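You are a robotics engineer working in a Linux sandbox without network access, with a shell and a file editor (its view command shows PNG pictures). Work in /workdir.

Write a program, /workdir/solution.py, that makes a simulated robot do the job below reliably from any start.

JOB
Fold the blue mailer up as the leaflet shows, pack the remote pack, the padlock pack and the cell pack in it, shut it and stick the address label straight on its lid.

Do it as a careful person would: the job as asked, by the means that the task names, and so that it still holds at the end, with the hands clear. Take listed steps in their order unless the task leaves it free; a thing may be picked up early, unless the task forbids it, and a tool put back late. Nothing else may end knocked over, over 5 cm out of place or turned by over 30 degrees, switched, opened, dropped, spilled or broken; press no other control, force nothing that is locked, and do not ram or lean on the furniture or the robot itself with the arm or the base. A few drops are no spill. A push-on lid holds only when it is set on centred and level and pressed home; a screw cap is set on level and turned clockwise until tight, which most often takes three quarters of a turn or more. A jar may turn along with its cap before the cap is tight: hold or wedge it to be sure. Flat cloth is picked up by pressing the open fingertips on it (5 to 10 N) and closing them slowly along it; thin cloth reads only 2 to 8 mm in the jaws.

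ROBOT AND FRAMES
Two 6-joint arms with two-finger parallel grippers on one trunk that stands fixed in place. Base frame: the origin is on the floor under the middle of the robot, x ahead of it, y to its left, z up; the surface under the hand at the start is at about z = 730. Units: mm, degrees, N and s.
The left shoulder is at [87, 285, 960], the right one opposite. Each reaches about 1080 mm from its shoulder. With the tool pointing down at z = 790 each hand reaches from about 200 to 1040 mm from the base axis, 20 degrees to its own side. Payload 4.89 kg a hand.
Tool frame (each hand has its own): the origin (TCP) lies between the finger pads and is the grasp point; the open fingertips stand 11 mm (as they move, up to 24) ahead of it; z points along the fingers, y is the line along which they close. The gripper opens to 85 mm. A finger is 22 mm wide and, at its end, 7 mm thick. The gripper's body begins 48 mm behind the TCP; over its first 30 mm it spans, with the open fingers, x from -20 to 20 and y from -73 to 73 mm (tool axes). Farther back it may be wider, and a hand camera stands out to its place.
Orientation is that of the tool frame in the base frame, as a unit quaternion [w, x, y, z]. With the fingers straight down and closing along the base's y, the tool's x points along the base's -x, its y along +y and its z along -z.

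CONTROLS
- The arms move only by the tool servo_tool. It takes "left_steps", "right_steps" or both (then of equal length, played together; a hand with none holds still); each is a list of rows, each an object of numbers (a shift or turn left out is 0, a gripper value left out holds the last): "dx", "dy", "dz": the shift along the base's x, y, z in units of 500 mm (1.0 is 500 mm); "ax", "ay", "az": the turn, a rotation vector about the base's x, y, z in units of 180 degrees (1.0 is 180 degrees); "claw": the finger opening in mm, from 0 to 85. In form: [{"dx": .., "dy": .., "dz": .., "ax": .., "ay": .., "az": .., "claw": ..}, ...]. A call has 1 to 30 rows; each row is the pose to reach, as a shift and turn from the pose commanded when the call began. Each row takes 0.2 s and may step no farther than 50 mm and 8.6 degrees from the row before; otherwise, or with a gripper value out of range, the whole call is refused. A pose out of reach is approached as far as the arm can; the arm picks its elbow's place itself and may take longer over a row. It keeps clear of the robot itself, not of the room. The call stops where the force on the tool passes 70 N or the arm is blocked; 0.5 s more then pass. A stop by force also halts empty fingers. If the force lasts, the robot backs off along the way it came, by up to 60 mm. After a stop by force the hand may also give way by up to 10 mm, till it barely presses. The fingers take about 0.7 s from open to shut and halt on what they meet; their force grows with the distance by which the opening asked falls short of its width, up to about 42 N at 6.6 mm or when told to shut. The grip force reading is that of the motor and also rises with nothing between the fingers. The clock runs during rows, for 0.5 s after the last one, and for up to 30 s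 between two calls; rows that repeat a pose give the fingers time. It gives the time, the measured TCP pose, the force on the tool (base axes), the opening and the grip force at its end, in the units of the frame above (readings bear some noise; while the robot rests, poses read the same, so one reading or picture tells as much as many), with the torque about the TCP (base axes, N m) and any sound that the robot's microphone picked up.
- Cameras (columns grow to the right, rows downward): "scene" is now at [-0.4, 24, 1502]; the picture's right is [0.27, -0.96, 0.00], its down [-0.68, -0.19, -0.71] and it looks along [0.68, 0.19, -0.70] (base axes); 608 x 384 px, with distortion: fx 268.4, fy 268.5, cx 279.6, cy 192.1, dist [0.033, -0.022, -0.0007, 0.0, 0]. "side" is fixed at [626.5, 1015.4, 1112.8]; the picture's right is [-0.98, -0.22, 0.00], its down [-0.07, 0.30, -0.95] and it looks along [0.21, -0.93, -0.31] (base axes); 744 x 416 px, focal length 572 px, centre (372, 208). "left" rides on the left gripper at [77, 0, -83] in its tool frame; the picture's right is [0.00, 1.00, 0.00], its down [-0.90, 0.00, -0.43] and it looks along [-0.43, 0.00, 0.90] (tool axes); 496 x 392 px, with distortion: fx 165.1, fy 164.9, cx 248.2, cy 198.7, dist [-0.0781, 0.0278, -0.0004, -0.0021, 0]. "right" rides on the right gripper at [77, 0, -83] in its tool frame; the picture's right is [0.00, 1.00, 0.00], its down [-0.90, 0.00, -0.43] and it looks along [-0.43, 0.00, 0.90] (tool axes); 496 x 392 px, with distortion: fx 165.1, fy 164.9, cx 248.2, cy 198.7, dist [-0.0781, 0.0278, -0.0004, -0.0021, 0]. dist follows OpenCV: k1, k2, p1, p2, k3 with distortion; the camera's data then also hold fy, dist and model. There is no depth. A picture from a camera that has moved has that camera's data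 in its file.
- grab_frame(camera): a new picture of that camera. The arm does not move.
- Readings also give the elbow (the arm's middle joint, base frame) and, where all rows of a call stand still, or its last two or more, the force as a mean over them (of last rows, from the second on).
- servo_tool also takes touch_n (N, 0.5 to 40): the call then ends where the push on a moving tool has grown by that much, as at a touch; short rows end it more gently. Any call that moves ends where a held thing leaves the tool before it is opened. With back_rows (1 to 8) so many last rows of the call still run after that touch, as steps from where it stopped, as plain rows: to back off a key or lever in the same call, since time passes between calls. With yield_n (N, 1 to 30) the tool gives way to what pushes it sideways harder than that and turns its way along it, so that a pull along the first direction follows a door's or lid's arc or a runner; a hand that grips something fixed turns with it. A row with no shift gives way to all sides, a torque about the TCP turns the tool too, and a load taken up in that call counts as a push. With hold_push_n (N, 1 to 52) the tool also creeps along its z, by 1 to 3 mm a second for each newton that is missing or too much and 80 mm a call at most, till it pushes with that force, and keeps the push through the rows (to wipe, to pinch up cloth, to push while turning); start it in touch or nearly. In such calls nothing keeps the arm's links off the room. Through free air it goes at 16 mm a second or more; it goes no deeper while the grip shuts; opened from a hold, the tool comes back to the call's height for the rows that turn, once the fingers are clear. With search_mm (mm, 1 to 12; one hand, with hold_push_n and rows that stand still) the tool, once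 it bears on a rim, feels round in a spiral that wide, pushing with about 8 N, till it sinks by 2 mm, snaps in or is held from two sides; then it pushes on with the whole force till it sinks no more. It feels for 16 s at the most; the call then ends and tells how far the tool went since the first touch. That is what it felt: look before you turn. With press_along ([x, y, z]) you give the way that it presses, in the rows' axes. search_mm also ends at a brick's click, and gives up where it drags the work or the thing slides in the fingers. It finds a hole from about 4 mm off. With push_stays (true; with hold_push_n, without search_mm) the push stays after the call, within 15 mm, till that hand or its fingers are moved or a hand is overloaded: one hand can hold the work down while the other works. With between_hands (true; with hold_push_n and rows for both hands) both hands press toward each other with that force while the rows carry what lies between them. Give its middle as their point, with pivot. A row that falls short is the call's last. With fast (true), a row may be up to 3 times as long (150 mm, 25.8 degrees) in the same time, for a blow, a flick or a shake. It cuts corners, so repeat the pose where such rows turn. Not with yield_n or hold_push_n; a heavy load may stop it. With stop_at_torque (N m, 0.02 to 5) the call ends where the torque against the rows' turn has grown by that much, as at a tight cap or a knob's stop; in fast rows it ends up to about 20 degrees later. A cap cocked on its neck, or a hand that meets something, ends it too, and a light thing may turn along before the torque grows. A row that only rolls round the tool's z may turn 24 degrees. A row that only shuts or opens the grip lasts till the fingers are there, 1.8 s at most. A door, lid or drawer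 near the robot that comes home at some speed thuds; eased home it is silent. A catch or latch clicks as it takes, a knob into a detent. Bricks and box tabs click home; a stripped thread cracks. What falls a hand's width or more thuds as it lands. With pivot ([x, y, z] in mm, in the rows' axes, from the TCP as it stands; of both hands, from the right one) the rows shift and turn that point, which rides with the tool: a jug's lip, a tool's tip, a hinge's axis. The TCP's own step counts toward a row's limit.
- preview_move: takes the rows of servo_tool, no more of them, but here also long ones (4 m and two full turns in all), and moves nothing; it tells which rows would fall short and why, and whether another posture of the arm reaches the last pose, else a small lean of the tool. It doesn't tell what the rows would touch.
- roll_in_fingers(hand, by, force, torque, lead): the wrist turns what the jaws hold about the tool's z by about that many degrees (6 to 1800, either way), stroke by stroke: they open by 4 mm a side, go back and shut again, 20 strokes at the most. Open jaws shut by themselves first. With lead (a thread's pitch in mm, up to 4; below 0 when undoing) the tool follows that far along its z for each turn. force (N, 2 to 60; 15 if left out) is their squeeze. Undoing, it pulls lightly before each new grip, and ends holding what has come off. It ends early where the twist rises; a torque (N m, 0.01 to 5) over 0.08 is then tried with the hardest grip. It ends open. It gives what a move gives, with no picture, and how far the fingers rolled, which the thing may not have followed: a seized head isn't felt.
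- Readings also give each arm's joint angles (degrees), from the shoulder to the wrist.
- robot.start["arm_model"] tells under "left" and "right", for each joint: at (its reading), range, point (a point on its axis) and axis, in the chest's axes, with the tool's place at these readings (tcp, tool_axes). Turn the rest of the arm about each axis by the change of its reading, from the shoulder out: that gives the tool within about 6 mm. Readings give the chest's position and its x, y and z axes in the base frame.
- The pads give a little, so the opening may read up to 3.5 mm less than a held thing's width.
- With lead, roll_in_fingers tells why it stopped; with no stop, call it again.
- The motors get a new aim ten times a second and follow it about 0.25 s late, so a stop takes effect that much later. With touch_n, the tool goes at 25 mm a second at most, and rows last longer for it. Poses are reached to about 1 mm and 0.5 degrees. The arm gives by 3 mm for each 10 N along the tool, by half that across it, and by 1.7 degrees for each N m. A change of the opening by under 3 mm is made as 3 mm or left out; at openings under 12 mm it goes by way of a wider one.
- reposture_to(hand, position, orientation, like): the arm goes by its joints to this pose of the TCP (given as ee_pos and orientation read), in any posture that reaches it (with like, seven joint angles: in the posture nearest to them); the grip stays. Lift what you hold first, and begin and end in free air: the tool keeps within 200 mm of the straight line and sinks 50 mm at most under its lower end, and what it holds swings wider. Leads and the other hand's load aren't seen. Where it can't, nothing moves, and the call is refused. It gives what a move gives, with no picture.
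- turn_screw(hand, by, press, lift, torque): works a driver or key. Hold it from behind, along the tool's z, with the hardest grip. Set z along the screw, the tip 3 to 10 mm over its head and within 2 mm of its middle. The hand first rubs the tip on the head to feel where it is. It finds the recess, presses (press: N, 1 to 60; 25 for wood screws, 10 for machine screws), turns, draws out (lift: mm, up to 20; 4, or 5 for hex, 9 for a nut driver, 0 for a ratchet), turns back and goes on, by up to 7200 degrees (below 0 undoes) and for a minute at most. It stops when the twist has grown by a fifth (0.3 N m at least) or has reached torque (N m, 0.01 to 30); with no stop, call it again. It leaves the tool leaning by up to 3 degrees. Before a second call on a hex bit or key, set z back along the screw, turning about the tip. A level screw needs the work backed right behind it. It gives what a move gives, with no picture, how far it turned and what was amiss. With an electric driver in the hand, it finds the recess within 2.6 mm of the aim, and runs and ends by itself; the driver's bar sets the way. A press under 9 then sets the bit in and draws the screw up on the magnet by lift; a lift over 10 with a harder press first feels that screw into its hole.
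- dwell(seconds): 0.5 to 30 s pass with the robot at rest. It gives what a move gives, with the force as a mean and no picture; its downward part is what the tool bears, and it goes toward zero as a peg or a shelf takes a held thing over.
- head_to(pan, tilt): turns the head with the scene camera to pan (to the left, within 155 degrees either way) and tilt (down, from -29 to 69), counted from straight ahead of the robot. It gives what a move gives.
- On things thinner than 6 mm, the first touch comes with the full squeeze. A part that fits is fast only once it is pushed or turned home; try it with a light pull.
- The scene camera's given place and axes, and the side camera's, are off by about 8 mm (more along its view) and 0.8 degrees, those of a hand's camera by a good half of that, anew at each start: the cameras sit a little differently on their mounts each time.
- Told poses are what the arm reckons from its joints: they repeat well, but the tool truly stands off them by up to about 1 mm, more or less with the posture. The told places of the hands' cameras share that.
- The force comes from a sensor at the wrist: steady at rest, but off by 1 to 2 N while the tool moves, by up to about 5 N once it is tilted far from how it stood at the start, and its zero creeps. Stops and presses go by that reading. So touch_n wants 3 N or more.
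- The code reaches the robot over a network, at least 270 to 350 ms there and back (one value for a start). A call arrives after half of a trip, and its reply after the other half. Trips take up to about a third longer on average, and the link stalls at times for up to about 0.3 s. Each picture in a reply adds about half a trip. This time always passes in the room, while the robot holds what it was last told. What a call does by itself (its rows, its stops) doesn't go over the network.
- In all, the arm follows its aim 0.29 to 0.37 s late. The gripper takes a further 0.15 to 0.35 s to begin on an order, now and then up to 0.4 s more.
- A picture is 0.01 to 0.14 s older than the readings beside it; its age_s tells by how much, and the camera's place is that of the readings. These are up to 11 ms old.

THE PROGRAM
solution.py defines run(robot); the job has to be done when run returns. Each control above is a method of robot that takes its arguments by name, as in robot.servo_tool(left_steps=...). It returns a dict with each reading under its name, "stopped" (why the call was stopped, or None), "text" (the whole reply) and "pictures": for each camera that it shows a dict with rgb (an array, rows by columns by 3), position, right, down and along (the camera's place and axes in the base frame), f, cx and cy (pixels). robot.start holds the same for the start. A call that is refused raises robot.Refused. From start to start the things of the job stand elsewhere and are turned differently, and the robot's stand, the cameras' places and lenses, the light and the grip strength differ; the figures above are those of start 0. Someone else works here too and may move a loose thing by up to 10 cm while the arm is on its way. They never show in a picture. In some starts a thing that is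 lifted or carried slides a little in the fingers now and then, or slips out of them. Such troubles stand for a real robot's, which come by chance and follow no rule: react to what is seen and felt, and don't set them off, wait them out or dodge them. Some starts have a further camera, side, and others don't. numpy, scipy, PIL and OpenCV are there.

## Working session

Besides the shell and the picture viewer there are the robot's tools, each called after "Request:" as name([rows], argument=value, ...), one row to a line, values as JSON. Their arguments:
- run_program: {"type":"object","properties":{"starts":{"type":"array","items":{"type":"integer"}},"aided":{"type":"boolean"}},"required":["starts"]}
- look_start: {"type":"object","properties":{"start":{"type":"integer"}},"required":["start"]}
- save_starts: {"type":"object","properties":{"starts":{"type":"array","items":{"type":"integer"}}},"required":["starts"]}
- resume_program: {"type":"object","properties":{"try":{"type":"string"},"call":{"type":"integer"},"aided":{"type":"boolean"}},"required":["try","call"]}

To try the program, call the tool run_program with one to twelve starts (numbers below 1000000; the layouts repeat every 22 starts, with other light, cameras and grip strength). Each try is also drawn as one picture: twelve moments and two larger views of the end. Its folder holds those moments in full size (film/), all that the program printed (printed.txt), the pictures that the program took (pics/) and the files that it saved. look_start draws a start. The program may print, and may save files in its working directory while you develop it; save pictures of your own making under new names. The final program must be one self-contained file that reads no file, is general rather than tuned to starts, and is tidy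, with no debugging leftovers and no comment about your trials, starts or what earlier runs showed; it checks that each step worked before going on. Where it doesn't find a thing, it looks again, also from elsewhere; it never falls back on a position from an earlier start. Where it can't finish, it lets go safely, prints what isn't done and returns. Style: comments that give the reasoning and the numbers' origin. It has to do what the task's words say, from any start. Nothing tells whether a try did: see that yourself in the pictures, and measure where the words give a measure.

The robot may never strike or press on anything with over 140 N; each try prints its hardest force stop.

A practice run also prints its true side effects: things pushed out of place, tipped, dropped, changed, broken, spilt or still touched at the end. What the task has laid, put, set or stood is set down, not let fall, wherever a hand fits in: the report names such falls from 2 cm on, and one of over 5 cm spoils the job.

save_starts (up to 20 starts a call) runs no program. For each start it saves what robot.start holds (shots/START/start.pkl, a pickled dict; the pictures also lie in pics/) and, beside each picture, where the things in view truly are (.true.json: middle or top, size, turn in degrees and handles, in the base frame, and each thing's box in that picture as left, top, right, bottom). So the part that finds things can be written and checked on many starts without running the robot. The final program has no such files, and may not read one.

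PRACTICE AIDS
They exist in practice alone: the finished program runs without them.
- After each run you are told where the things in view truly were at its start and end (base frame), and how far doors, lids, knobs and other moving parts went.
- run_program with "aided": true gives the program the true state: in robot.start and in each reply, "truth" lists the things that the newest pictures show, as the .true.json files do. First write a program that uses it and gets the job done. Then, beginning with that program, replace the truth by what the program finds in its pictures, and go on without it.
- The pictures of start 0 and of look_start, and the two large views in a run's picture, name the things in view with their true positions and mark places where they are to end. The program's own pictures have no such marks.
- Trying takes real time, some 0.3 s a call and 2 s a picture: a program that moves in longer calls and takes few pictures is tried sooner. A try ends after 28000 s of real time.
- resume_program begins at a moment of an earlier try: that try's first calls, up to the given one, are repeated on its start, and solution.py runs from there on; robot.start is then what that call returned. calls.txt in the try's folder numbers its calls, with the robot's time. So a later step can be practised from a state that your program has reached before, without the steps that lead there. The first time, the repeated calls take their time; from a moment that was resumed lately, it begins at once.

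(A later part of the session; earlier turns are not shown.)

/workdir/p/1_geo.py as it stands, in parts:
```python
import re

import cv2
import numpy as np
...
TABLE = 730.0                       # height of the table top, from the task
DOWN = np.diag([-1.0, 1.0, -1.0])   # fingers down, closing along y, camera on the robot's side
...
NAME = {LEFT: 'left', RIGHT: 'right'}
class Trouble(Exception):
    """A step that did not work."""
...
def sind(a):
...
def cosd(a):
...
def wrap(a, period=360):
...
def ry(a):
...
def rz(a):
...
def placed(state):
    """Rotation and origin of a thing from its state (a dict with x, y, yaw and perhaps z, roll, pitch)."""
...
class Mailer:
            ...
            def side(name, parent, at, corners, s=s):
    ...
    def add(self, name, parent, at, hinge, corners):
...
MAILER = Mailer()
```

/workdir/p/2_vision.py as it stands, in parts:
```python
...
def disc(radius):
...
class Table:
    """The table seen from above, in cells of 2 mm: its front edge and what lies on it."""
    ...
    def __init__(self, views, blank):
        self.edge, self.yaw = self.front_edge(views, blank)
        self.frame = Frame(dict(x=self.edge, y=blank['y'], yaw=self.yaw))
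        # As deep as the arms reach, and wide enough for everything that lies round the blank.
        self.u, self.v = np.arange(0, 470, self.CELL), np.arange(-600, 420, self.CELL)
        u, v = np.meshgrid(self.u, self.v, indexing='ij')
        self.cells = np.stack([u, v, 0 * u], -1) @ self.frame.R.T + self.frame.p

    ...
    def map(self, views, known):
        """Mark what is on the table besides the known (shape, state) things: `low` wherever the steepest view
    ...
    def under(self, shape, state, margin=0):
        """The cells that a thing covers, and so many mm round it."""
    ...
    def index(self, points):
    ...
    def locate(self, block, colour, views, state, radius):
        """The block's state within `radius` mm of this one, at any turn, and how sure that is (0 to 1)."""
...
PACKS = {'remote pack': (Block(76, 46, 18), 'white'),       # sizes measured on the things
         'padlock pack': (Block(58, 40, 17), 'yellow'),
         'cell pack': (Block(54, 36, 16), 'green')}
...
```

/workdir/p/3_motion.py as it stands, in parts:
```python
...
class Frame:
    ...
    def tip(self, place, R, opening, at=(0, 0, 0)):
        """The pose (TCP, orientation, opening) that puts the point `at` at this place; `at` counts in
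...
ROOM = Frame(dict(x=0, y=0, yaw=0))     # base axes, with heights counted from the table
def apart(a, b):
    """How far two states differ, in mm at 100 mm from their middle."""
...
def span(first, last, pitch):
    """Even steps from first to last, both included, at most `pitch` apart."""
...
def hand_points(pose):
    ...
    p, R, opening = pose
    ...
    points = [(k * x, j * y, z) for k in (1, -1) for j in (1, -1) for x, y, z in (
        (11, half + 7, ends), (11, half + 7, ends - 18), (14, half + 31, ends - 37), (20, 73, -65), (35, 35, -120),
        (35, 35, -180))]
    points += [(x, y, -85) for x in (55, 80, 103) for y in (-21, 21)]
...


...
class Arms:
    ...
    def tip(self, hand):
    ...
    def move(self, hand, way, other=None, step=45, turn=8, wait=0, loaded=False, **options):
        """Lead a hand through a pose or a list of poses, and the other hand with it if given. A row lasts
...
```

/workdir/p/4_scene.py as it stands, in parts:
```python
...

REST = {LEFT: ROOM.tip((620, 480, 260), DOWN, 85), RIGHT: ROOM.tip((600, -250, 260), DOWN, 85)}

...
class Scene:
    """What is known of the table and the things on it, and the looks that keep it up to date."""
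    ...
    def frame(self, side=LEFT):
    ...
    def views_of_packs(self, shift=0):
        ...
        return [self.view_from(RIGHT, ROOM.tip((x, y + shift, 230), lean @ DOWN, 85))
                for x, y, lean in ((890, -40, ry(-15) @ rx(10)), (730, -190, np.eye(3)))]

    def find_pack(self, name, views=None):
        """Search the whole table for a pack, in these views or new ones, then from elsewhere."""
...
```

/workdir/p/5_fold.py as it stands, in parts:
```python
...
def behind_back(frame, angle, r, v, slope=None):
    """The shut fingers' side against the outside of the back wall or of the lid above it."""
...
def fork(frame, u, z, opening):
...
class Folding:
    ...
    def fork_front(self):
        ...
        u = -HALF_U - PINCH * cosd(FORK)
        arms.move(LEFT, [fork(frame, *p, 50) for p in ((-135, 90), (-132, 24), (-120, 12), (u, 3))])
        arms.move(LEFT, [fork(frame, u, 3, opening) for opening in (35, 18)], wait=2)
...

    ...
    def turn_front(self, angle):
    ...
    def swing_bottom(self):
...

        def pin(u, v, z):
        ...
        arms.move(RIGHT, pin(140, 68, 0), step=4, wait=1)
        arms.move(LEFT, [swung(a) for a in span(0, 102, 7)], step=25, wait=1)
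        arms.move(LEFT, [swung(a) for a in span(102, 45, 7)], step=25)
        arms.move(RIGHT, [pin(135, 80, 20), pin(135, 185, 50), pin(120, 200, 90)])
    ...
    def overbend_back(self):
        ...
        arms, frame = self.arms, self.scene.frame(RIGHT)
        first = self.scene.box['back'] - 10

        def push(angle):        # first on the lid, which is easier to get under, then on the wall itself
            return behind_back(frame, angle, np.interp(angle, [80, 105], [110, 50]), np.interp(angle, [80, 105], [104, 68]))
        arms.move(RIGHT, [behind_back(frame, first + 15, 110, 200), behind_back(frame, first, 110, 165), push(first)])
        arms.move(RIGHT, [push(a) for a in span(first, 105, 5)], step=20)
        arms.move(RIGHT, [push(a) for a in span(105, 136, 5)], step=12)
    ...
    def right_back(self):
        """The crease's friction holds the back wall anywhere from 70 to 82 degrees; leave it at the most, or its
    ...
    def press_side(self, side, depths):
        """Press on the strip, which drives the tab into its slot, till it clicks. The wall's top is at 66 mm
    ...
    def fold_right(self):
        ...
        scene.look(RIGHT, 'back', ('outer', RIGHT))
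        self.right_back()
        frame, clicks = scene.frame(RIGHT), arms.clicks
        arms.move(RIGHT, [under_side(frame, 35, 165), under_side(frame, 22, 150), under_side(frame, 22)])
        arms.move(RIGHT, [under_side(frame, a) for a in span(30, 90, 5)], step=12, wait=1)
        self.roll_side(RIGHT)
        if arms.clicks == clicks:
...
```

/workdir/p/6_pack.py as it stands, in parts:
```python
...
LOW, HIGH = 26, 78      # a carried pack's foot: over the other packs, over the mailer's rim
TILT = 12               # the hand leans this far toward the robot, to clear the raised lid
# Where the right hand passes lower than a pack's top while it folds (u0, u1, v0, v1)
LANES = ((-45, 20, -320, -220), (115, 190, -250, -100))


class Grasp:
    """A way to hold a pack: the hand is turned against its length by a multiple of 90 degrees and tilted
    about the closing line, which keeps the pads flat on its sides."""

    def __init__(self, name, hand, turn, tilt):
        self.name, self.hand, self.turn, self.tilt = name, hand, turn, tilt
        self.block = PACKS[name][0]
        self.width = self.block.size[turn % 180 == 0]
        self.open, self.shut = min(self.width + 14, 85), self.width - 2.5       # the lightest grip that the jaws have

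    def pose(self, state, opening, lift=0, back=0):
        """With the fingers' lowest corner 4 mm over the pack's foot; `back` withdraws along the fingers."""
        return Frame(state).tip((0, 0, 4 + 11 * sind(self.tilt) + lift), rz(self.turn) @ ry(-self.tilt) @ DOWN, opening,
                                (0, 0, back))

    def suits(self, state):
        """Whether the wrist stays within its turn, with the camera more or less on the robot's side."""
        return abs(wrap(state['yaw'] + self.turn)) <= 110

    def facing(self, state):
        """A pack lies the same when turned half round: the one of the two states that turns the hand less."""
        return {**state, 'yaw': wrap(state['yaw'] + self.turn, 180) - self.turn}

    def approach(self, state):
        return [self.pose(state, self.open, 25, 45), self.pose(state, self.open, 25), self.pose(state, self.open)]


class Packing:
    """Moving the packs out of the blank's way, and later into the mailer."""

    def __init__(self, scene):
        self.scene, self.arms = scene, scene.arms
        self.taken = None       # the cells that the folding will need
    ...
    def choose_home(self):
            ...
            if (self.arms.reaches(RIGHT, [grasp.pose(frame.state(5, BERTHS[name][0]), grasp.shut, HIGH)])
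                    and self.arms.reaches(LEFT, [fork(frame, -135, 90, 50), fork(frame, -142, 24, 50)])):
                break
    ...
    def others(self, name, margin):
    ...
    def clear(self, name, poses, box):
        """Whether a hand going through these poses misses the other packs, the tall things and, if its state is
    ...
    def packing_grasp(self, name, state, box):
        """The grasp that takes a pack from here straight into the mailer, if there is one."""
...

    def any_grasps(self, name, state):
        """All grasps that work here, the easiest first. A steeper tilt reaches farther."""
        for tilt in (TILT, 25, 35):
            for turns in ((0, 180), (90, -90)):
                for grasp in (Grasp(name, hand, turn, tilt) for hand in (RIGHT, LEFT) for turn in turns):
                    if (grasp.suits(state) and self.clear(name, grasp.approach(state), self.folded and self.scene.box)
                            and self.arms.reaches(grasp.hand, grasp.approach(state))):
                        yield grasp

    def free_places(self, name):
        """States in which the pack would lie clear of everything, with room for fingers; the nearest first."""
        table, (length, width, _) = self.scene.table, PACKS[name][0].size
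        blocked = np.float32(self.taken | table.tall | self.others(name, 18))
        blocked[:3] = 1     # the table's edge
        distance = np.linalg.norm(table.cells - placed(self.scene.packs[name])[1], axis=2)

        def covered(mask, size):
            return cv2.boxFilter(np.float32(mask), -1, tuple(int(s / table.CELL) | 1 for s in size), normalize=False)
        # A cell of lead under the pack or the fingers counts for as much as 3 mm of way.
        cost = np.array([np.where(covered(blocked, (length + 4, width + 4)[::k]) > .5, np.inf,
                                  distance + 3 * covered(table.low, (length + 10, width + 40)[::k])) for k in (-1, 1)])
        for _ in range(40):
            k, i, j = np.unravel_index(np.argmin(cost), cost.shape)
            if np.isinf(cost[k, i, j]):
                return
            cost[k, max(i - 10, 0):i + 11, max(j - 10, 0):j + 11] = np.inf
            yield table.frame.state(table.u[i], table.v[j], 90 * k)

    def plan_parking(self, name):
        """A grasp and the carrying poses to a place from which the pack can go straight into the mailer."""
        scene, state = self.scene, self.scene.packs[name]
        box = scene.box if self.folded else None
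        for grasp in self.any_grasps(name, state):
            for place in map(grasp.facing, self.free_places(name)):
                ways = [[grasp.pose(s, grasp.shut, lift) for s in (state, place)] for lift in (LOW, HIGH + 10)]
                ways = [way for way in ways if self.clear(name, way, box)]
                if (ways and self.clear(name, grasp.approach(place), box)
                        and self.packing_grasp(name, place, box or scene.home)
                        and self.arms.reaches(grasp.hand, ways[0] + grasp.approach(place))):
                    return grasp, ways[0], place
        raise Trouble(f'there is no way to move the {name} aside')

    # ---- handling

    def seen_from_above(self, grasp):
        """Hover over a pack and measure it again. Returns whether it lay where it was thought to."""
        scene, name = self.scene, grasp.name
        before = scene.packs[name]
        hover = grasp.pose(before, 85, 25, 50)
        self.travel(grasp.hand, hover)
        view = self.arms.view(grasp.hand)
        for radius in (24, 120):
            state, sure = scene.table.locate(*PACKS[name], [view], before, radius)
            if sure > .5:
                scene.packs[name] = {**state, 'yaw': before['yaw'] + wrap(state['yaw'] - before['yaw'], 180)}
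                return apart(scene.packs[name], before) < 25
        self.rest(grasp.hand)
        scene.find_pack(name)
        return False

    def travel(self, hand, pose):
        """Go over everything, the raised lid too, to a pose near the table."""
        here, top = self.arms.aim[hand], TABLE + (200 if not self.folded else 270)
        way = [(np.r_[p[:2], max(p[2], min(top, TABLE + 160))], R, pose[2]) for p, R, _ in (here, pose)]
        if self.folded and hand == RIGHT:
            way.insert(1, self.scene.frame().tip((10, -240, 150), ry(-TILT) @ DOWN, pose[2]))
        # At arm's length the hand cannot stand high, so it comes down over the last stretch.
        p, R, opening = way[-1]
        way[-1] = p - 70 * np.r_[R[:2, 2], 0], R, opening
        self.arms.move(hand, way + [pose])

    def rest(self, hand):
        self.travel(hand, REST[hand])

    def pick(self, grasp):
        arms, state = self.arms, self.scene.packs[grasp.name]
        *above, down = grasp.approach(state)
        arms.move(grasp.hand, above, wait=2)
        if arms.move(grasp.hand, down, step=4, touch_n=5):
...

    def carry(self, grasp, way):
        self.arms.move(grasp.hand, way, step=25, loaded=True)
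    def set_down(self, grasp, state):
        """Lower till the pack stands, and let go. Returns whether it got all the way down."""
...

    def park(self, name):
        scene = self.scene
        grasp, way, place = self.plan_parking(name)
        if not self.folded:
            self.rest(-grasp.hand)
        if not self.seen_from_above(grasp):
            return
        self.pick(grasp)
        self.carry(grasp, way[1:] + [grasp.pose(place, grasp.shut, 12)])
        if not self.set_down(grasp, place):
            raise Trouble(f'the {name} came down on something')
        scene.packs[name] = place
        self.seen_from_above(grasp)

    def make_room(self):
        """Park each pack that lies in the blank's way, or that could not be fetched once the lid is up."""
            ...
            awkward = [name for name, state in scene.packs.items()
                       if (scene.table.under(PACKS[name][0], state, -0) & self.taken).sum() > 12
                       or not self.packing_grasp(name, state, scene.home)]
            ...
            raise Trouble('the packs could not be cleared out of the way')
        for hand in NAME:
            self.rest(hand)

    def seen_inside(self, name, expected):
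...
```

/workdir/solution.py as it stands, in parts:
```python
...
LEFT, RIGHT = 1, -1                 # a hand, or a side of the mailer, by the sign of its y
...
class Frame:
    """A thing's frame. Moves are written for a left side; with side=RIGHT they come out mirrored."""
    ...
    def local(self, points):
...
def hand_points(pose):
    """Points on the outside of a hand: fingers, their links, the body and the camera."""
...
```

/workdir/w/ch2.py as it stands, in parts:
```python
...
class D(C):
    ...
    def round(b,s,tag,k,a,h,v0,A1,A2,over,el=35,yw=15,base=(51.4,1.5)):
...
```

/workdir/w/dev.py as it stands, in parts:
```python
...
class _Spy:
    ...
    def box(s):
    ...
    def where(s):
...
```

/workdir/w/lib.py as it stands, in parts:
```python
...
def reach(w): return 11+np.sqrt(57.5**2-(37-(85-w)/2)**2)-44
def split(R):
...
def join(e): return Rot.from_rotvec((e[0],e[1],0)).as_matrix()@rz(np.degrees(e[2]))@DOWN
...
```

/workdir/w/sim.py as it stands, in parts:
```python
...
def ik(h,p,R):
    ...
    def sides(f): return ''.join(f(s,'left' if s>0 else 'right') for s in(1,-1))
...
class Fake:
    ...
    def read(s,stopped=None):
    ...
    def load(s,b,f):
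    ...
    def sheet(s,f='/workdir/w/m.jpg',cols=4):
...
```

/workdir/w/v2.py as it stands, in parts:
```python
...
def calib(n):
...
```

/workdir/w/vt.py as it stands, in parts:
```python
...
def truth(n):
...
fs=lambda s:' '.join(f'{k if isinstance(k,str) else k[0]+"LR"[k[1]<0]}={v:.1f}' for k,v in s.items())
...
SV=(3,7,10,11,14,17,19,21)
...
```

```bash
cd /workdir; python - <<'E'
s=open('p/5_fold.py').read()
s=s.replace("((-135, 90), (-132, 24), (-120, 12), (u, 3))","((-122, 90), (-122, 20), (-112, 11), (u, 3))")
s=s.replace("""        self.right_back()
        self.press_side(RIGHT, (59,))
""","""        self.right_back()
        self.turn_front(93)
        self.turn_front(90)
        self.press_side(RIGHT, (59,))
""")
open('p/5_fold.py','w').write(s)
s=open('p/6_pack.py').read()
s=s.replace("[fork(frame, -135, 90, 50), fork(frame, -142, 24, 50)]","[fork(frame, -134, z, 50) for z in (90, 20)]")
open('p/6_pack.py','w').write(s)
E
w/build dev CHEAT=1; python - <<'E'
exec(open('/workdir/solution.py').read())
import pickle
P=pickle.load(open('/tmp/poses.pk','rb')); F=Frame(dict(x=690,y=215,yaw=0))
for hand in (RIGHT,LEFT):
    Q=F.local(np.vstack([hand_points(p[1:]) for p in P if p[0]==hand]))
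    print(hand,'   ',' '.join(f'{u:4d}' for u in range(-140,220,20)))
    for v in range(80,400,20):
        row=[]
        for u in range(-140,220,20):
            m=(abs(Q[:,0]-u)<=10)&(abs(Q[:,1]-hand*v)<=10)&(Q[:,2]<80); row.append(f'{Q[m,2].min():4.0f}' if m.any() else '   .')
        print(f'{v:5d} ',' '.join(row))
E
```

```text
-1     -140 -120 -100  -80  -60  -40  -20    0   20   40   60   80  100  120  140  160  180  200
   80     .    .    .    .    .   27    9    9   12   13   44   37   36   20   11   42    .    .
  100     .    .    .    .    .   27    9    9   12   14   67   39   20   31   31   20    .    .
  120     .    .   27   24   24   24    9    9   10   10   18    5   19   30   30   40    .   79
  140     .    .   37   27   27   30   27   13   15    8    6    8    7   40   51   50    .    .
  160     .    .   39   37   26   30   11    9   13   16   49   18   20   51   40   44   77   48
  180     .    .   29   29   29   26   26   10   12   10    8   11   10   42   50   44   68   74
  200     .    .   42   56   38   61   11   26   15   59   20   41   23   42   61   70   76   78
  220     .    .   54   55   51   51   11   10   15   14   33   36   35   22   39   24    .   73
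  240     .    .   71   26   26   21   12   10    7    6    5    8   39   22   40   24    .    .
  260     .    .    .   38    .   21   15   15   28   74   17   38   21   36   62    .    .    .
  280     .    .    .    .    .   46   37   46   38   44   29    .   39   22   40   24    .    .
  300     .   75   75   51    .   21   52   21   52    .    .   39   33   75   58    .    .    .
  320     .    .    .    .    .   22   38   22   38    .    .   77    .    .   46    .    .    .
  340     .   75   75   75    .    .   66    .   66    .    .    .    .    .    .    .    .    .
  360     .    .    .    .    .   22   52   22   52    .    .    .    .    .    .    .    .    .
  380     .    .    .    .    .    .    .    .    .    .    .    .    .    .    .    .    .    .
1     -140 -120 -100  -80  -60  -40  -20    0   20   40   60   80  100  120  140  160  180  200
   80     .    .    .    .    .   27    9   25    9   27    .    .    .    .    .    .    .    .
  100     .    .    .    .    .   27    9   25    9   27    .    .    .    .    .    .    .    .
  120     .    .   38   24   24   24    9   26    9   24   24   24   38    .   75   70    .    .
  140    71    .   27   27   27   30   27   25   27   30   27   27   27    .    .   78    .    .
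  160    49    .   39   37   62   30   26   26   26   30    .   37   39    .    .   69   76    .
  180    25   63   50   29   26   26   22   21   22   26   26   29   50    .    .   67    .   74
  200     .    .   42   60   38   65   22   39   22    .   38   60   42    .    .    .   75    .
  220     .    .   54   68   51   53   15   22   15    .   51    .   54    .    .    .    .   73
  240     .    .    .   26   26   21   21   21   21   21   26   26    .    .    .    .    .    .
  260     .    .    .   38    .   34   15    .   15   34    .   38    .    .    .    .    .    .
  280     .    .    .    .   52   46   47   52   47   46    .    .    .    .    .    .    .    .
  300     .    .   75   51   75    .   21    .   21    .    .   51    .    .    .    .    .    .
  320     .    .    .    .    .    .   22    .   22    .    .    .    .    .    .    .    .    .
  340     .    .   75   75   75    .    .    .    .    .    .    .    .    .    .    .    .    .
  360     .    .    .    .    .    .   22    .   22    .    .    .    .    .    .    .    .    .
  380     .    .    .    .    .    .    .    .    .    .    .    .    .    .    .    .    .    .
```

```bash
cd /workdir; for d in runs/025_start1 runs/025_start18; do grep -E "swing|ease|lay|bu0|bu80|over|held|rest" $d/log.txt | cut -c1-150 | head -12; done; python - <<'E'
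import json,glob
N={}
for n in range(22):
    for f in glob.glob(f'/workdir/shots/{n}/pics/*.true.json'):
        d=json.load(open(f)); d=d if isinstance(d,list) else d['things']
        for t in d:
            if 'plug' in t['name'] or 'lead' in t['name']: N.setdefault(t['name'].split()[-1],set()).add((n,tuple(t['centre']),tuple(t.get('size',())),tuple(t.get('foot_top_z',()))))
for k,v in N.items():
    print(k,sorted(v,key=lambda a:-a[1][1])[:4])
E
```

```text
#22 held L(-19,36,36)F(8,-1,17)w3 R(-96,-561,259)F(0,0,0)w85 M(-12,4,1)y-9 LfE=-12 RfE=-12 f=142
#22 held L(-19,36,30)F(3,1,7)w3 R(-195,-471,259)F(0,0,0)w85 M(-1,0,1)y7 LfE=-7 RfE=-7 f=140
lead [(17, (777.0, -70.0, 734.0), (), ()), (4, (777.0, -70.0, 734.0), (), ()), (21, (777.0, -70.0, 734.0), (), ()), (16, (777.0, -70.0, 734.0), (), ())]
plug [(16, (878.0, -44.0, 737.0), (17.0, 15.0, 72.0), (730.0, 745.0)), (17, (878.0, -44.0, 737.0), (17.0, 15.0, 72.0), (730.0, 745.0)), (4, (878.0, -44.0, 737.0), (17.0, 15.0, 72.0), (730.0, 745.0)), (1, (878.0, -94.0, 737.0), (17.0, 15.0, 72.0), (730.0, 745.0))]
```

```bash
cd /workdir; for d in runs/021_start2 runs/024_start2; do grep -E "swing|ease|lay|bu0|bu80|over|held|rest|press" $d/log.txt | cut -c1-150 | head -12; done
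```

```text
#9 press L(-89,35,20)F(-1,-4,1)w4 R(133,-59,11)F(-1,-1,4)w0 M(4,1,3)y-1 t1 f=21
#10 swing L(87,34,148)F(-4,-3,8)w4 R(133,-59,11)F(2,1,3)w0 M(67,0,53)y-2 t95 RO=-14 b=95 f=13
#11 ease L(-38,36,116)F(1,-3,-1)w3 R(133,-58,11)F(0,1,4)w0 M(24,0,41)y-2 t44 b=41 f=12 lid=4
#13 lay L(-90,36,20)F(-2,-4,2)w4 R(120,-193,98)F(0,0,-1)w0 M(6,1,2)y-1 t1 f=21
#30 x135 L(-51,35,47)F(-1,-1,1)w3 R(0,-74,35)F(-1,1,2)w41 STOP:row 14 (right hand): the held thing left the tool; the commanded pose is now th M(2,2,1
#33 w22 L(-50,35,48)F(0,-2,1)w3 R(0,-84,9)F(-1,1,-1)w32 STOP:row 3 (right hand): the held thing left the tool; the commanded pose is now the M(2,2,2)y
#2 bu0 L(-94,34,20)F(-2,-3,1)w4 R(157,-105,37)F(1,-2,-1)w0 M(2,1,2)y-1 b=39 f=22
#3 bu80 L(-94,34,19)F(-2,-4,0)w4 R(84,-104,107)F(0,-1,-1)w0 M(2,0,2)y-1 RlidW=4 b=79 f=22 lid=2
#5 over L(-95,34,20)F(-6,-1,1)w4 R(19,-69,41)F(7,-4,3)w0 M(-1,-1,1)y-2 RbE=-3 b=138 f=24
#6 held L(-95,34,20)F(-6,-2,0)w4 R(18,-69,40)F(3,-3,3)w0 M(-1,-1,1)y-2 RbE=-6 b=139 f=24
#9 rest L(-94,34,20)F(-2,-4,0)w4 R(83,-68,42)F(0,0,0)w0 M(1,-1,2)y-2 b=80 f=23
#10 over L(-95,34,20)F(-5,-2,0)w4 R(19,-69,41)F(5,-2,3)w0 M(0,-1,1)y-2 RbE=-3 b=138 f=23
#11 held L(-95,34,20)F(-5,-2,0)w4 R(18,-68,41)F(4,-2,2)w0 M(0,-1,1)y-2 RbE=-6 b=139 f=23
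#14 rest L(-94,34,20)F(-2,-4,1)w4 R(84,-68,43)F(-1,0,-1)w0 M(1,-1,2)y-2 b=80 f=23
#15 over L(-95,34,20)F(-5,-3,0)w4 R(18,-69,41)F(5,-2,2)w0 M(-1,-2,1)y-2 RbE=-3 b=138 f=23
#16 held L(-95,34,20)F(-5,-3,0)w4 R(17,-68,40)F(4,-2,2)w0 M(-1,-2,1)y-2 RbE=-6 b=139 f=23
#19 rest L(-94,34,20)F(-1,-4,1)w4 R(84,-68,43)F(0,0,-1)w0 M(1,-2,2)y-2 b=81 f=23
#50   (left) L(-50,34,48)F(-1,-1,1)w3 R(1,-88,72)F(0,0,1)w0 STOP:stopped in row 4 (right hand): the held thing left the tool; M(2,1,2)y-1 RI=77 RO=34 
```

```bash
cd /workdir; python - <<'E'
s=open('p/3_motion.py').read()
s=s.replace("(20, 73, -65), (35, 35, -120),\n        (35, 35, -180))]","(14, 63 + half / 4, -65),\n        (35, 35, -120), (35, 35, -180))]")
open('p/3_motion.py','w').write(s)
s=open('p/5_fold.py').read()
s=s.replace("""        first = self.scene.box['back'] - 10

        def push(angle):        # first on the lid, which is easier to get under, then on the wall itself
            return behind_back(frame, angle, np.interp(angle, [80, 105], [110, 50]), np.interp(angle, [80, 105], [104, 68]))
        arms.move(RIGHT, [behind_back(frame, first + 15, 110, 200), behind_back(frame, first, 110, 165), push(first)])
""","""        first = self.scene.box['back'] - 7

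        def push(angle):        # first under the lid's wing, which stands highest, then on the wall itself
            return behind_back(frame, angle, np.interp(angle, [35, 60, 80, 105], [130, 110, 110, 50]),
                               np.interp(angle, [80, 105], [104, 68]))
        arms.move(RIGHT, [behind_back(frame, first + 20, 130, 190), behind_back(frame, first, 130, 155), push(first)])
""")
s=s.replace("span(0, 102, 7)","span(0, 107, 7)").replace("span(102, 45, 7)","span(107, 45, 7)")
open('p/5_fold.py','w').write(s)
s=open('p/6_pack.py').read()
s=s.replace("LANES = ((-45, 20, -320, -220), (115, 190, -250, -100))","LANES = ((-42, 20, -320, -220), (-30, 100, -258, -100), (100, 195, -275, -100))")
s=s.replace("state, -0)","state)")
open('p/6_pack.py','w').write(s)
s=open('p/2_vision.py').read()
s=s.replace("np.arange(-600, 420, self.CELL)","np.arange(-720, 420, self.CELL)")
open('p/2_vision.py','w').write(s)
s=open('p/4_scene.py').read()
s=s.replace("(730, -190, np.eye(3))","(720, -220, np.eye(3))")
open('p/4_scene.py','w').write(s)
E
w/build dev "CHEAT=1"
cat > w/tp.py <<'E'
# offline test of the parking plans with survey data and a kinematic fake
import sys,os,time; sys.path.insert(0,'/workdir/w'); os.chdir('/tmp')
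from sim import ik
exec(open('/workdir/w/v2.py').read().split("if __name__")[0])
class FA:
    n=0
    def reaches(s,h,poses):
        s.n+=1; return all(ik(NAME[h],p,R)[0]>3 for p,R,_ in poses)
I=[]
for n in SV:
    V,T,M,s,q=calib(n); W=[v for k,v in V[:9] if k!='label1']+[v for k,v in V[9:]]
    sc=Scene(FA()); sc.box=s; sc.table=tb=Table(W,s)
    for nm in PACKS: t=T[nm]; sc.packs[nm]=dict(x=t['centre'][0],y=t['centre'][1],yaw=wrap(t['yaw']+90,180))
    tb.map(W,[(MAILER,s)]+[(PACKS[k][0],v) for k,v in sc.packs.items()]); tb.tall[:36,:230]=0; tb.low[:36,:230]=0
    pk=Packing(sc); pk.rest=lambda h:0; old=dict(sc.packs); o=f'{n}'; t0=time.time()
    def park(nm):
        global o
        g,way,place=pk.plan_parking(nm); sc.packs[nm]=place; o+=f" | {nm[:3]} {NAME[g.hand][0]} turn{g.turn} tilt{g.tilt} h{way[0][0][2]-730:.0f} {fs(place)}"
    pk.park=park
    try: pk.make_room()
    except Trouble as e: o+=' '+str(e)
    print(o,fs(sc.home),sc.arms.n,f'{time.time()-t0:.1f}s',flush=True)
    im=np.full(tb.low.shape+(3,),255,np.uint8); im[pk.taken]=(230,190,150); im[tb.low]=(0,0,255); im[tb.tall]=0
    for k in PACKS: im[tb.under(PACKS[k][0],old[k])]=(150,220,150)
    for k in PACKS: im[tb.under(PACKS[k][0],sc.packs[k])]=(0,130,0)
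    I.append(cv2.copyMakeBorder(im[::-1,::-1],2,2,2,2,0))
sheet(I,3)
E
python w/tp.py
```

```text
3 | rem r turn0 tilt12 h54 x=630.4 y=-146.0 yaw=-90.0 | cel r turn0 tilt12 h55 x=838.4 y=-88.0 yaw=0.0 | pad r turn90 tilt12 h114 x=762.4 y=-100.0 yaw=-180.0 x=690.0 y=215.0 yaw=0.0 58 0.6s
7 | rem r turn0 tilt12 h54 x=625.5 y=-146.9 yaw=89.5 | pad r turn0 tilt12 h55 x=904.7 y=-17.3 yaw=89.5 there is no way to move the cell pack aside x=689.3 y=214.2 yaw=-0.5 264 3.7s
10 | rem r turn0 tilt12 h54 x=629.0 y=-146.3 yaw=-90.0 | pad r turn0 tilt12 h55 x=915.0 y=19.7 yaw=0.0 there is no way to move the cell pack aside x=690.0 y=215.0 yaw=0.0 19 0.1s
11 | rem r turn0 tilt12 h54 x=629.8 y=-171.7 yaw=-90.0 | pad r turn0 tilt12 h55 x=721.8 y=-191.7 yaw=-90.0 | cel l turn0 tilt12 h55 x=919.8 y=20.3 yaw=0.0 x=690.0 y=215.0 yaw=0.0 43 0.4s
14 | rem r turn0 tilt12 h54 x=628.8 y=-174.3 yaw=-90.0 there is no way to move the cell pack aside x=690.0 y=215.0 yaw=0.0 501 4.1s
17 | rem r turn0 tilt12 h54 x=694.5 y=-144.2 yaw=0.0 | pad r turn0 tilt12 h55 x=812.5 y=-144.2 yaw=0.0 there is no way to move the cell pack aside x=723.5 y=215.0 yaw=0.0 40 0.7s
19 | pad r turn0 tilt12 h55 x=768.0 y=-78.4 yaw=-90.0 | rem r turn0 tilt12 h54 x=628.0 y=-146.4 yaw=-90.0 x=690.0 y=215.0 yaw=0.0 14 0.1s
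21 | cel r turn0 tilt12 h55 x=692.5 y=-125.8 yaw=0.0 | rem l turn0 tilt12 h54 x=800.5 y=-191.8 yaw=0.0 there is no way to move the padlock pack aside x=725.5 y=215.0 yaw=0.0 47 0.8s
```

View /workdir/w/m.jpg

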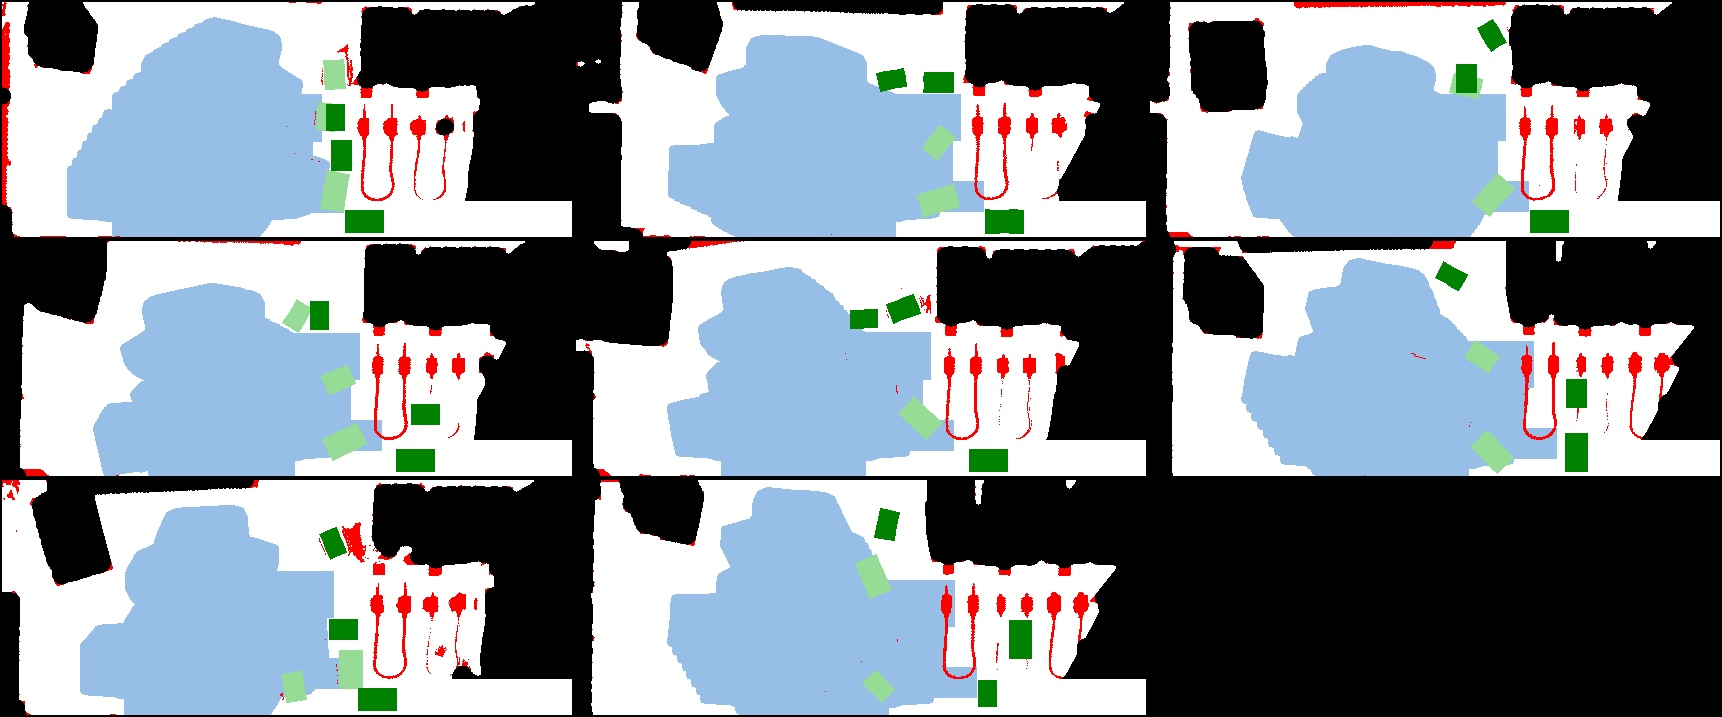

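```bash
cd /workdir; python - <<'E'
s=open('p/6_pack.py').read()
old=s[s.index("class Grasp:"):s.index("class Packing:")]
new='''class Grasp:
    """A way to hold a pack: the hand is turned against its length by a multiple of 90 degrees and tilted
    about the closing line, which keeps the pads flat on its sides. With a skew, the hand comes down turned
    by that much more, and the shutting fingers turn the light pack square to them."""

    def __init__(self, name, hand, turn, tilt, skew=0):
        self.name, self.hand, self.turn, self.tilt, self.skew = name, hand, turn, tilt, skew
        self.width = PACKS[name][0].size[turn % 180 == 0]
        self.span = (self.width + 22 * sind(abs(skew))) / cosd(skew)    # what the 22 mm wide fingers have to pass
        self.open, self.shut = min(self.span + 14, 85), self.width - 2.5    # the lightest grip that the jaws have

    def pose(self, state, opening, lift=0, back=0):
        """With the fingers' lowest corner 4 mm over the pack's foot; `back` withdraws along the fingers."""
        return Frame(state).tip((0, 0, 4 + 11 * sind(self.tilt) + lift), rz(self.turn) @ ry(-self.tilt) @ DOWN, opening,
                                (0, 0, back))

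    def squared(self, state):
        return {**state, 'yaw': state['yaw'] + self.skew}

    def suits(self, state):
        """Whether the jaws open wide enough, and the camera stays more or less on the robot's side."""
        return self.span < 78 and abs(wrap(state['yaw'] + self.turn + self.skew)) <= 110

    def facing(self, state):
        """A pack lies the same when turned half round: the one of the two states that turns the hand less."""
        return {**state, 'yaw': wrap(state['yaw'] + self.turn, 180) - self.turn}

    def approach(self, state):
        return [self.pose(state, self.open, 25, 45), self.pose(state, self.open, 25), self.pose(state, self.open)]


'''
s=s.replace(old,new)
old=s[s.index("    def any_grasps("):s.index("    # ---- handling")]
new='''    def any_grasps(self, name, state):
        """All grasps that work here, the easiest first. A steeper tilt reaches farther."""
        for skews, tilts in (((0,), (TILT, 25, 35)), ((-20, 20), (TILT, 25, 35)), ((0, -20, 20), (44,))):
            for tilt, turn, hand, skew in product(tilts, (0, 180, 90, -90), (RIGHT, LEFT), skews):
                grasp = Grasp(name, hand, turn, tilt, skew)
                way = grasp.approach(grasp.squared(state))
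                if (grasp.suits(state) and self.clear(name, way, self.folded and self.scene.box)
                        and self.arms.reaches(hand, [overhead(way[0])] + way)):
                    yield grasp

    def free_places(self, name):
        """States in which the pack would lie clear of everything, with room for fingers. Those along the
        table's edge come first: they are bare and within easy reach."""
        table, (length, width, _) = self.scene.table, PACKS[name][0].size
        blocked = self.taken | table.tall | self.others(name, 20)
        blocked[:4] = True      # the table's edge
        leads = cv2.morphologyEx(np.uint8(table.low), cv2.MORPH_CLOSE, disc(30 / table.CELL))
        way = table.u[:, None] + .3 * np.linalg.norm(table.cells - placed(self.scene.packs[name])[1], axis=2)

        def covered(mask, size):
            return cv2.boxFilter(np.float32(mask), -1, tuple(int(s / table.CELL) | 1 for s in size), normalize=False)
        cost = np.array([np.where(covered(blocked, (length + 4, width + 4)[::k]) > .5, np.inf,
                                  way + 2 * covered(leads, (length + 10, width + 34)[::k])) for k in (-1, 1)])
        for _ in range(25):
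            k, i, j = np.unravel_index(np.argmin(cost), cost.shape)
            if np.isinf(cost[k, i, j]):
                return
            cost[k, max(i - 8, 0):i + 9, max(j - 8, 0):j + 9] = np.inf
            yield table.frame.state(table.u[i], table.v[j], 90 * k)

    def plan_parking(self, name):
        """A grasp, a carrying height and a place from which the pack can go straight into the mailer."""
        scene, state = self.scene, self.scene.packs[name]
        box = self.folded and scene.box
        for grasp in self.any_grasps(name, state):
            for place, lift in product(map(grasp.facing, self.free_places(name)), (LOW, HIGH + 10)):
                way = [grasp.pose(s, grasp.shut, lift) for s in (grasp.squared(state), place)]
                if (self.clear(name, way + grasp.approach(place)[::-1], box)
                        and self.packing_grasp(name, place, box or scene.home)
                        and self.arms.reaches(grasp.hand, way + grasp.approach(place))):
                    return grasp, lift, place
        raise Trouble(f'there is no way to move the {name} aside')

'''
s=s.replace(old,new)
old=s[s.index("    def seen_from_above("):s.index("    def carry(")]
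new='''    def seen_from_above(self, grasp):
        """Hover over a pack and measure it again. Returns whether it lay where it was thought to."""
        scene, name = self.scene, grasp.name
        before = scene.packs[name]
        self.travel(grasp.hand, grasp.pose(grasp.squared(before), 85, 25, 45))
        view = self.arms.view(grasp.hand)
        for radius in (24, 120):
            state, sure = scene.table.locate(*PACKS[name], [view], before, radius)
            if sure > .5:
                scene.packs[name] = {**state, 'yaw': before['yaw'] + wrap(state['yaw'] - before['yaw'], 180)}
                return apart(scene.packs[name], before) < 20
        self.travel(grasp.hand, REST[grasp.hand])
        scene.find_pack(name)
        return False

    def travel(self, hand, pose):
        """Go over everything on the table, and round the raised lid, to a pose."""
        here = self.arms.aim[hand]
        way = [overhead(here), overhead(pose), pose]
        if self.folded and hand == RIGHT and max(self.scene.frame().local(p[0])[0] for p in (here, pose)) > 40:
            way.insert(1, self.scene.frame().tip((40, -260, 150), ry(-TILT) @ DOWN, pose[2]))
        self.arms.move(hand, way)

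    def pick(self, grasp, lift=LOW):
        arms, state = self.arms, grasp.squared(self.scene.packs[grasp.name])
        *above, down = grasp.approach(state)
        arms.move(grasp.hand, above, wait=2)
        if arms.move(grasp.hand, down, step=4, touch_n=5):
            arms.move(grasp.hand, above[::-1])
            raise Trouble(f'the fingers came down on something beside the {grasp.name}')
        arms.move(grasp.hand, grasp.pose(state, grasp.shut), wait=3)
        self.carry(grasp, [grasp.pose(state, grasp.shut, lift)])

'''
s=s.replace(old,new)
old=s[s.index("    def park("):s.index("    def make_room(")]
new='''    def park(self, name):
        scene = self.scene
        grasp, lift, place = self.plan_parking(name)
        self.travel(-grasp.hand, REST[-grasp.hand])
        if not self.seen_from_above(grasp):
            return
        self.pick(grasp, lift)
        self.carry(grasp, [grasp.pose(place, grasp.shut, z) for z in (lift, 12)])
        if not self.set_down(grasp, place):
            raise Trouble(f'the {name} came down on something')
        scene.packs[name] = place

'''
s=s.replace(old,new)
s=s.replace("""        for hand in NAME:
            self.rest(hand)
""","""        for hand in NAME:
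            self.travel(hand, REST[hand])
""")
s=s.replace('''class Grasp:''','''def overhead(pose):
    """The pose raised over the tall things, and drawn in, as a stretched arm has no height to spare."""
    p, R, opening = pose
    rise = max(0, TABLE + 150 - p[2])
    return p + rise * np.r_[-R[:2, 2], 1], R, opening


class Grasp:''',1)
open('p/6_pack.py','w').write(s)
s=open('p/1_geo.py').read()
s=s.replace("import re\n","import re\nfrom itertools import product\n",1)
open('p/1_geo.py','w').write(s)
s=open('p/4_scene.py').read()
s=s.replace("RIGHT: ROOM.tip((600, -250, 260), DOWN, 85)","RIGHT: ROOM.tip((580, -450, 260), DOWN, 85)")
open('p/4_scene.py','w').write(s)
E
cat > w/tp.py <<'E'
# offline test of the parking plans on all layouts, with maps made from the truth and a kinematic fake
import sys,os,time; sys.path.insert(0,'/workdir/w'); os.chdir('/tmp')
from sim import ik
exec(open('/workdir/w/vt.py').read())
class FA:
    n=0
    def reaches(s,h,poses):
        s.n+=1; return all(ik(NAME[h],p,R)[0]>5 for p,R,_ in poses)
I=[]
for n in range(22):
    T=truth(n); m=T['blue mailer']; s=dict(x=m['centre'][0],y=m['centre'][1],yaw=wrap(m['yaw']+90))
    leads=[t['centre'] for k,t in T.items() if 'lead' in k]; ly=max([c[1] for c in leads]+[-170]); edge=650 if leads and leads[0][0]>750 or n in(9,12,15,20) else 600
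    Table.front_edge=staticmethod(lambda v,b:(edge,0)); sc=Scene(FA()); sc.box=s; sc.table=tb=Table([],s); X,Y=tb.cells[...,0],tb.cells[...,1]
    tb.tall=(X>edge+296)&(Y<ly+56); tb.low=tb.tall|(X>edge+72)&(Y<ly+30)&(X<edge+270)
    L=T['address label']; u,v,_=np.moveaxis(Frame(dict(x=L['centre'][0],y=L['centre'][1],yaw=L['yaw']+90)).local(tb.cells),-1,0); tb.tall|=(u>-5)&(u<150)&(abs(v)<68)
    for nm in PACKS: t=T[nm]; sc.packs[nm]=dict(x=t['centre'][0],y=t['centre'][1],yaw=wrap(t['yaw']+90,180))
    pk=Packing(sc); pk.travel=lambda *h:0; old=dict(sc.packs); o=f'{n}'; t0=time.time()
    def park(nm):
        global o
        g,lift,place=pk.plan_parking(nm); sc.packs[nm]=place; o+=f" |{nm[:3]} {NAME[g.hand][0]} {g.turn}/{g.tilt}/{g.skew} h{lift} {place['x']-edge:.0f},{place['y']:.0f}"
    pk.park=park
    try: pk.make_room()
    except Trouble as e: o+=' '+str(e)
    print(o,'y0',round(sc.home['y']),sc.arms.n,f'{time.time()-t0:.1f}s',flush=True)
    im=np.full(tb.low.shape+(3,),255,np.uint8); im[tb.low]=(180,180,255); im[pk.taken]=(230,190,150); im[tb.tall]=0
    for k in PACKS: im[tb.under(PACKS[k][0],old[k])]=(150,220,150)
    for k in PACKS: im[tb.under(PACKS[k][0],sc.packs[k])]=(0,130,0)
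    I.append(cv2.resize(cv2.copyMakeBorder(im[::-1,::-1],2,2,2,2,0),None,fx=.6,fy=.6,interpolation=cv2.INTER_AREA))
sheet(I,5)
E
python w/tp.py
```

```text
0 |rem r 0/12/0 h26 32,-145 |pad r 0/12/0 h26 30,-235 |cel l -90/25/0 h26 28,-47 y0 215 27 0.2s
1 |rem r 0/12/0 h26 32,-145 |pad l -90/12/0 h26 30,-235 |cel l 0/35/0 h26 28,-315 y0 215 34 0.2s
2 |cel r 0/12/0 h26 28,-47 |rem r 0/12/0 h26 32,-145 |pad l 0/12/0 h26 30,-235 y0 215 18 0.1s
3 |rem r 0/12/0 h26 32,-146 |cel r 0/12/0 h26 28,-234 |pad r 90/12/0 h88 30,-312 y0 215 17 0.2s
4 |rem r 0/12/0 h26 32,-146 |pad r 0/12/0 h26 30,-236 |cel l -90/25/0 h26 28,-314 y0 215 24 0.5s
5 |rem r 0/12/0 h26 32,-145 |pad r 0/12/0 h26 30,-235 |cel l 0/12/0 h26 28,-47 y0 215 18 0.2s
6 |rem r 0/12/0 h26 32,-146 |pad r 0/12/0 h26 30,-236 |cel l 0/12/0 h26 28,-48 y0 215 18 0.1s
7 |rem r 0/12/0 h26 32,-145 |pad r 0/12/0 h26 30,-235 |cel l 0/12/0 h26 28,-47 y0 215 18 0.2s
8 |rem r 0/12/0 h26 32,-145 |cel r 0/12/0 h26 28,-57 y0 215 14 0.1s
9 |rem r 0/12/0 h26 32,-146 |pad r 90/12/0 h26 30,-236 |cel l 0/25/-20 h26 28,-314 y0 215 36 0.2s
10 |rem r 0/12/0 h26 32,-146 |pad r 0/12/0 h26 30,-236 |cel l -90/44/0 h26 28,-48 y0 215 29 0.3s
11 |rem r 0/12/0 h26 32,-145 |pad r 0/12/0 h26 30,-235 |cel l 0/12/0 h26 28,-47 y0 215 21 0.2s
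12 |rem r 0/12/0 h26 32,-146 |pad r 0/12/0 h26 30,-236 |cel l 0/25/0 h26 28,-316 y0 215 25 0.2s
13 |cel r 0/12/0 h26 28,-70 |pad r 0/12/0 h26 30,-148 |rem l -90/35/0 h26 32,-238 y0 215 27 0.2s
14 |rem r 0/12/0 h26 32,-146 |cel l 0/12/0 h26 28,-48 |pad r 90/12/0 h26 30,-236 y0 215 23 0.2s
15 |rem r 0/12/0 h26 32,-146 |cel l 0/12/0 h26 28,-234 |pad l 0/25/0 h26 30,-312 y0 215 26 0.2s
16 |rem r 0/12/0 h26 32,-145 |pad r 0/12/0 h26 30,-235 |cel l -90/25/0 h26 28,-313 y0 215 22 0.2s
17 |rem r 0/12/0 h26 32,-146 |pad r 0/12/0 h26 30,-236 |cel l -90/35/0 h88 28,-316 y0 215 24 0.3s
18 |pad r 0/12/0 h26 30,-135 |rem r 0/12/0 h26 32,-225 |cel l 90/25/0 h26 28,-47 y0 215 32 0.2s
19 |pad r 0/12/0 h26 30,-170 |rem r 0/12/0 h26 32,-260 |cel l -90/35/0 h26 28,-58 y0 215 22 0.2s
20 |rem r 0/12/0 h26 32,-146 |pad l 0/12/0 h26 30,-236 |cel l 0/35/0 h88 28,-316 y0 215 28 0.2s
21 |cel r 0/12/0 h26 28,-134 |rem l 0/12/0 h26 32,-224 |pad l 0/35/0 h88 30,-314 y0 215 29 0.2s
```

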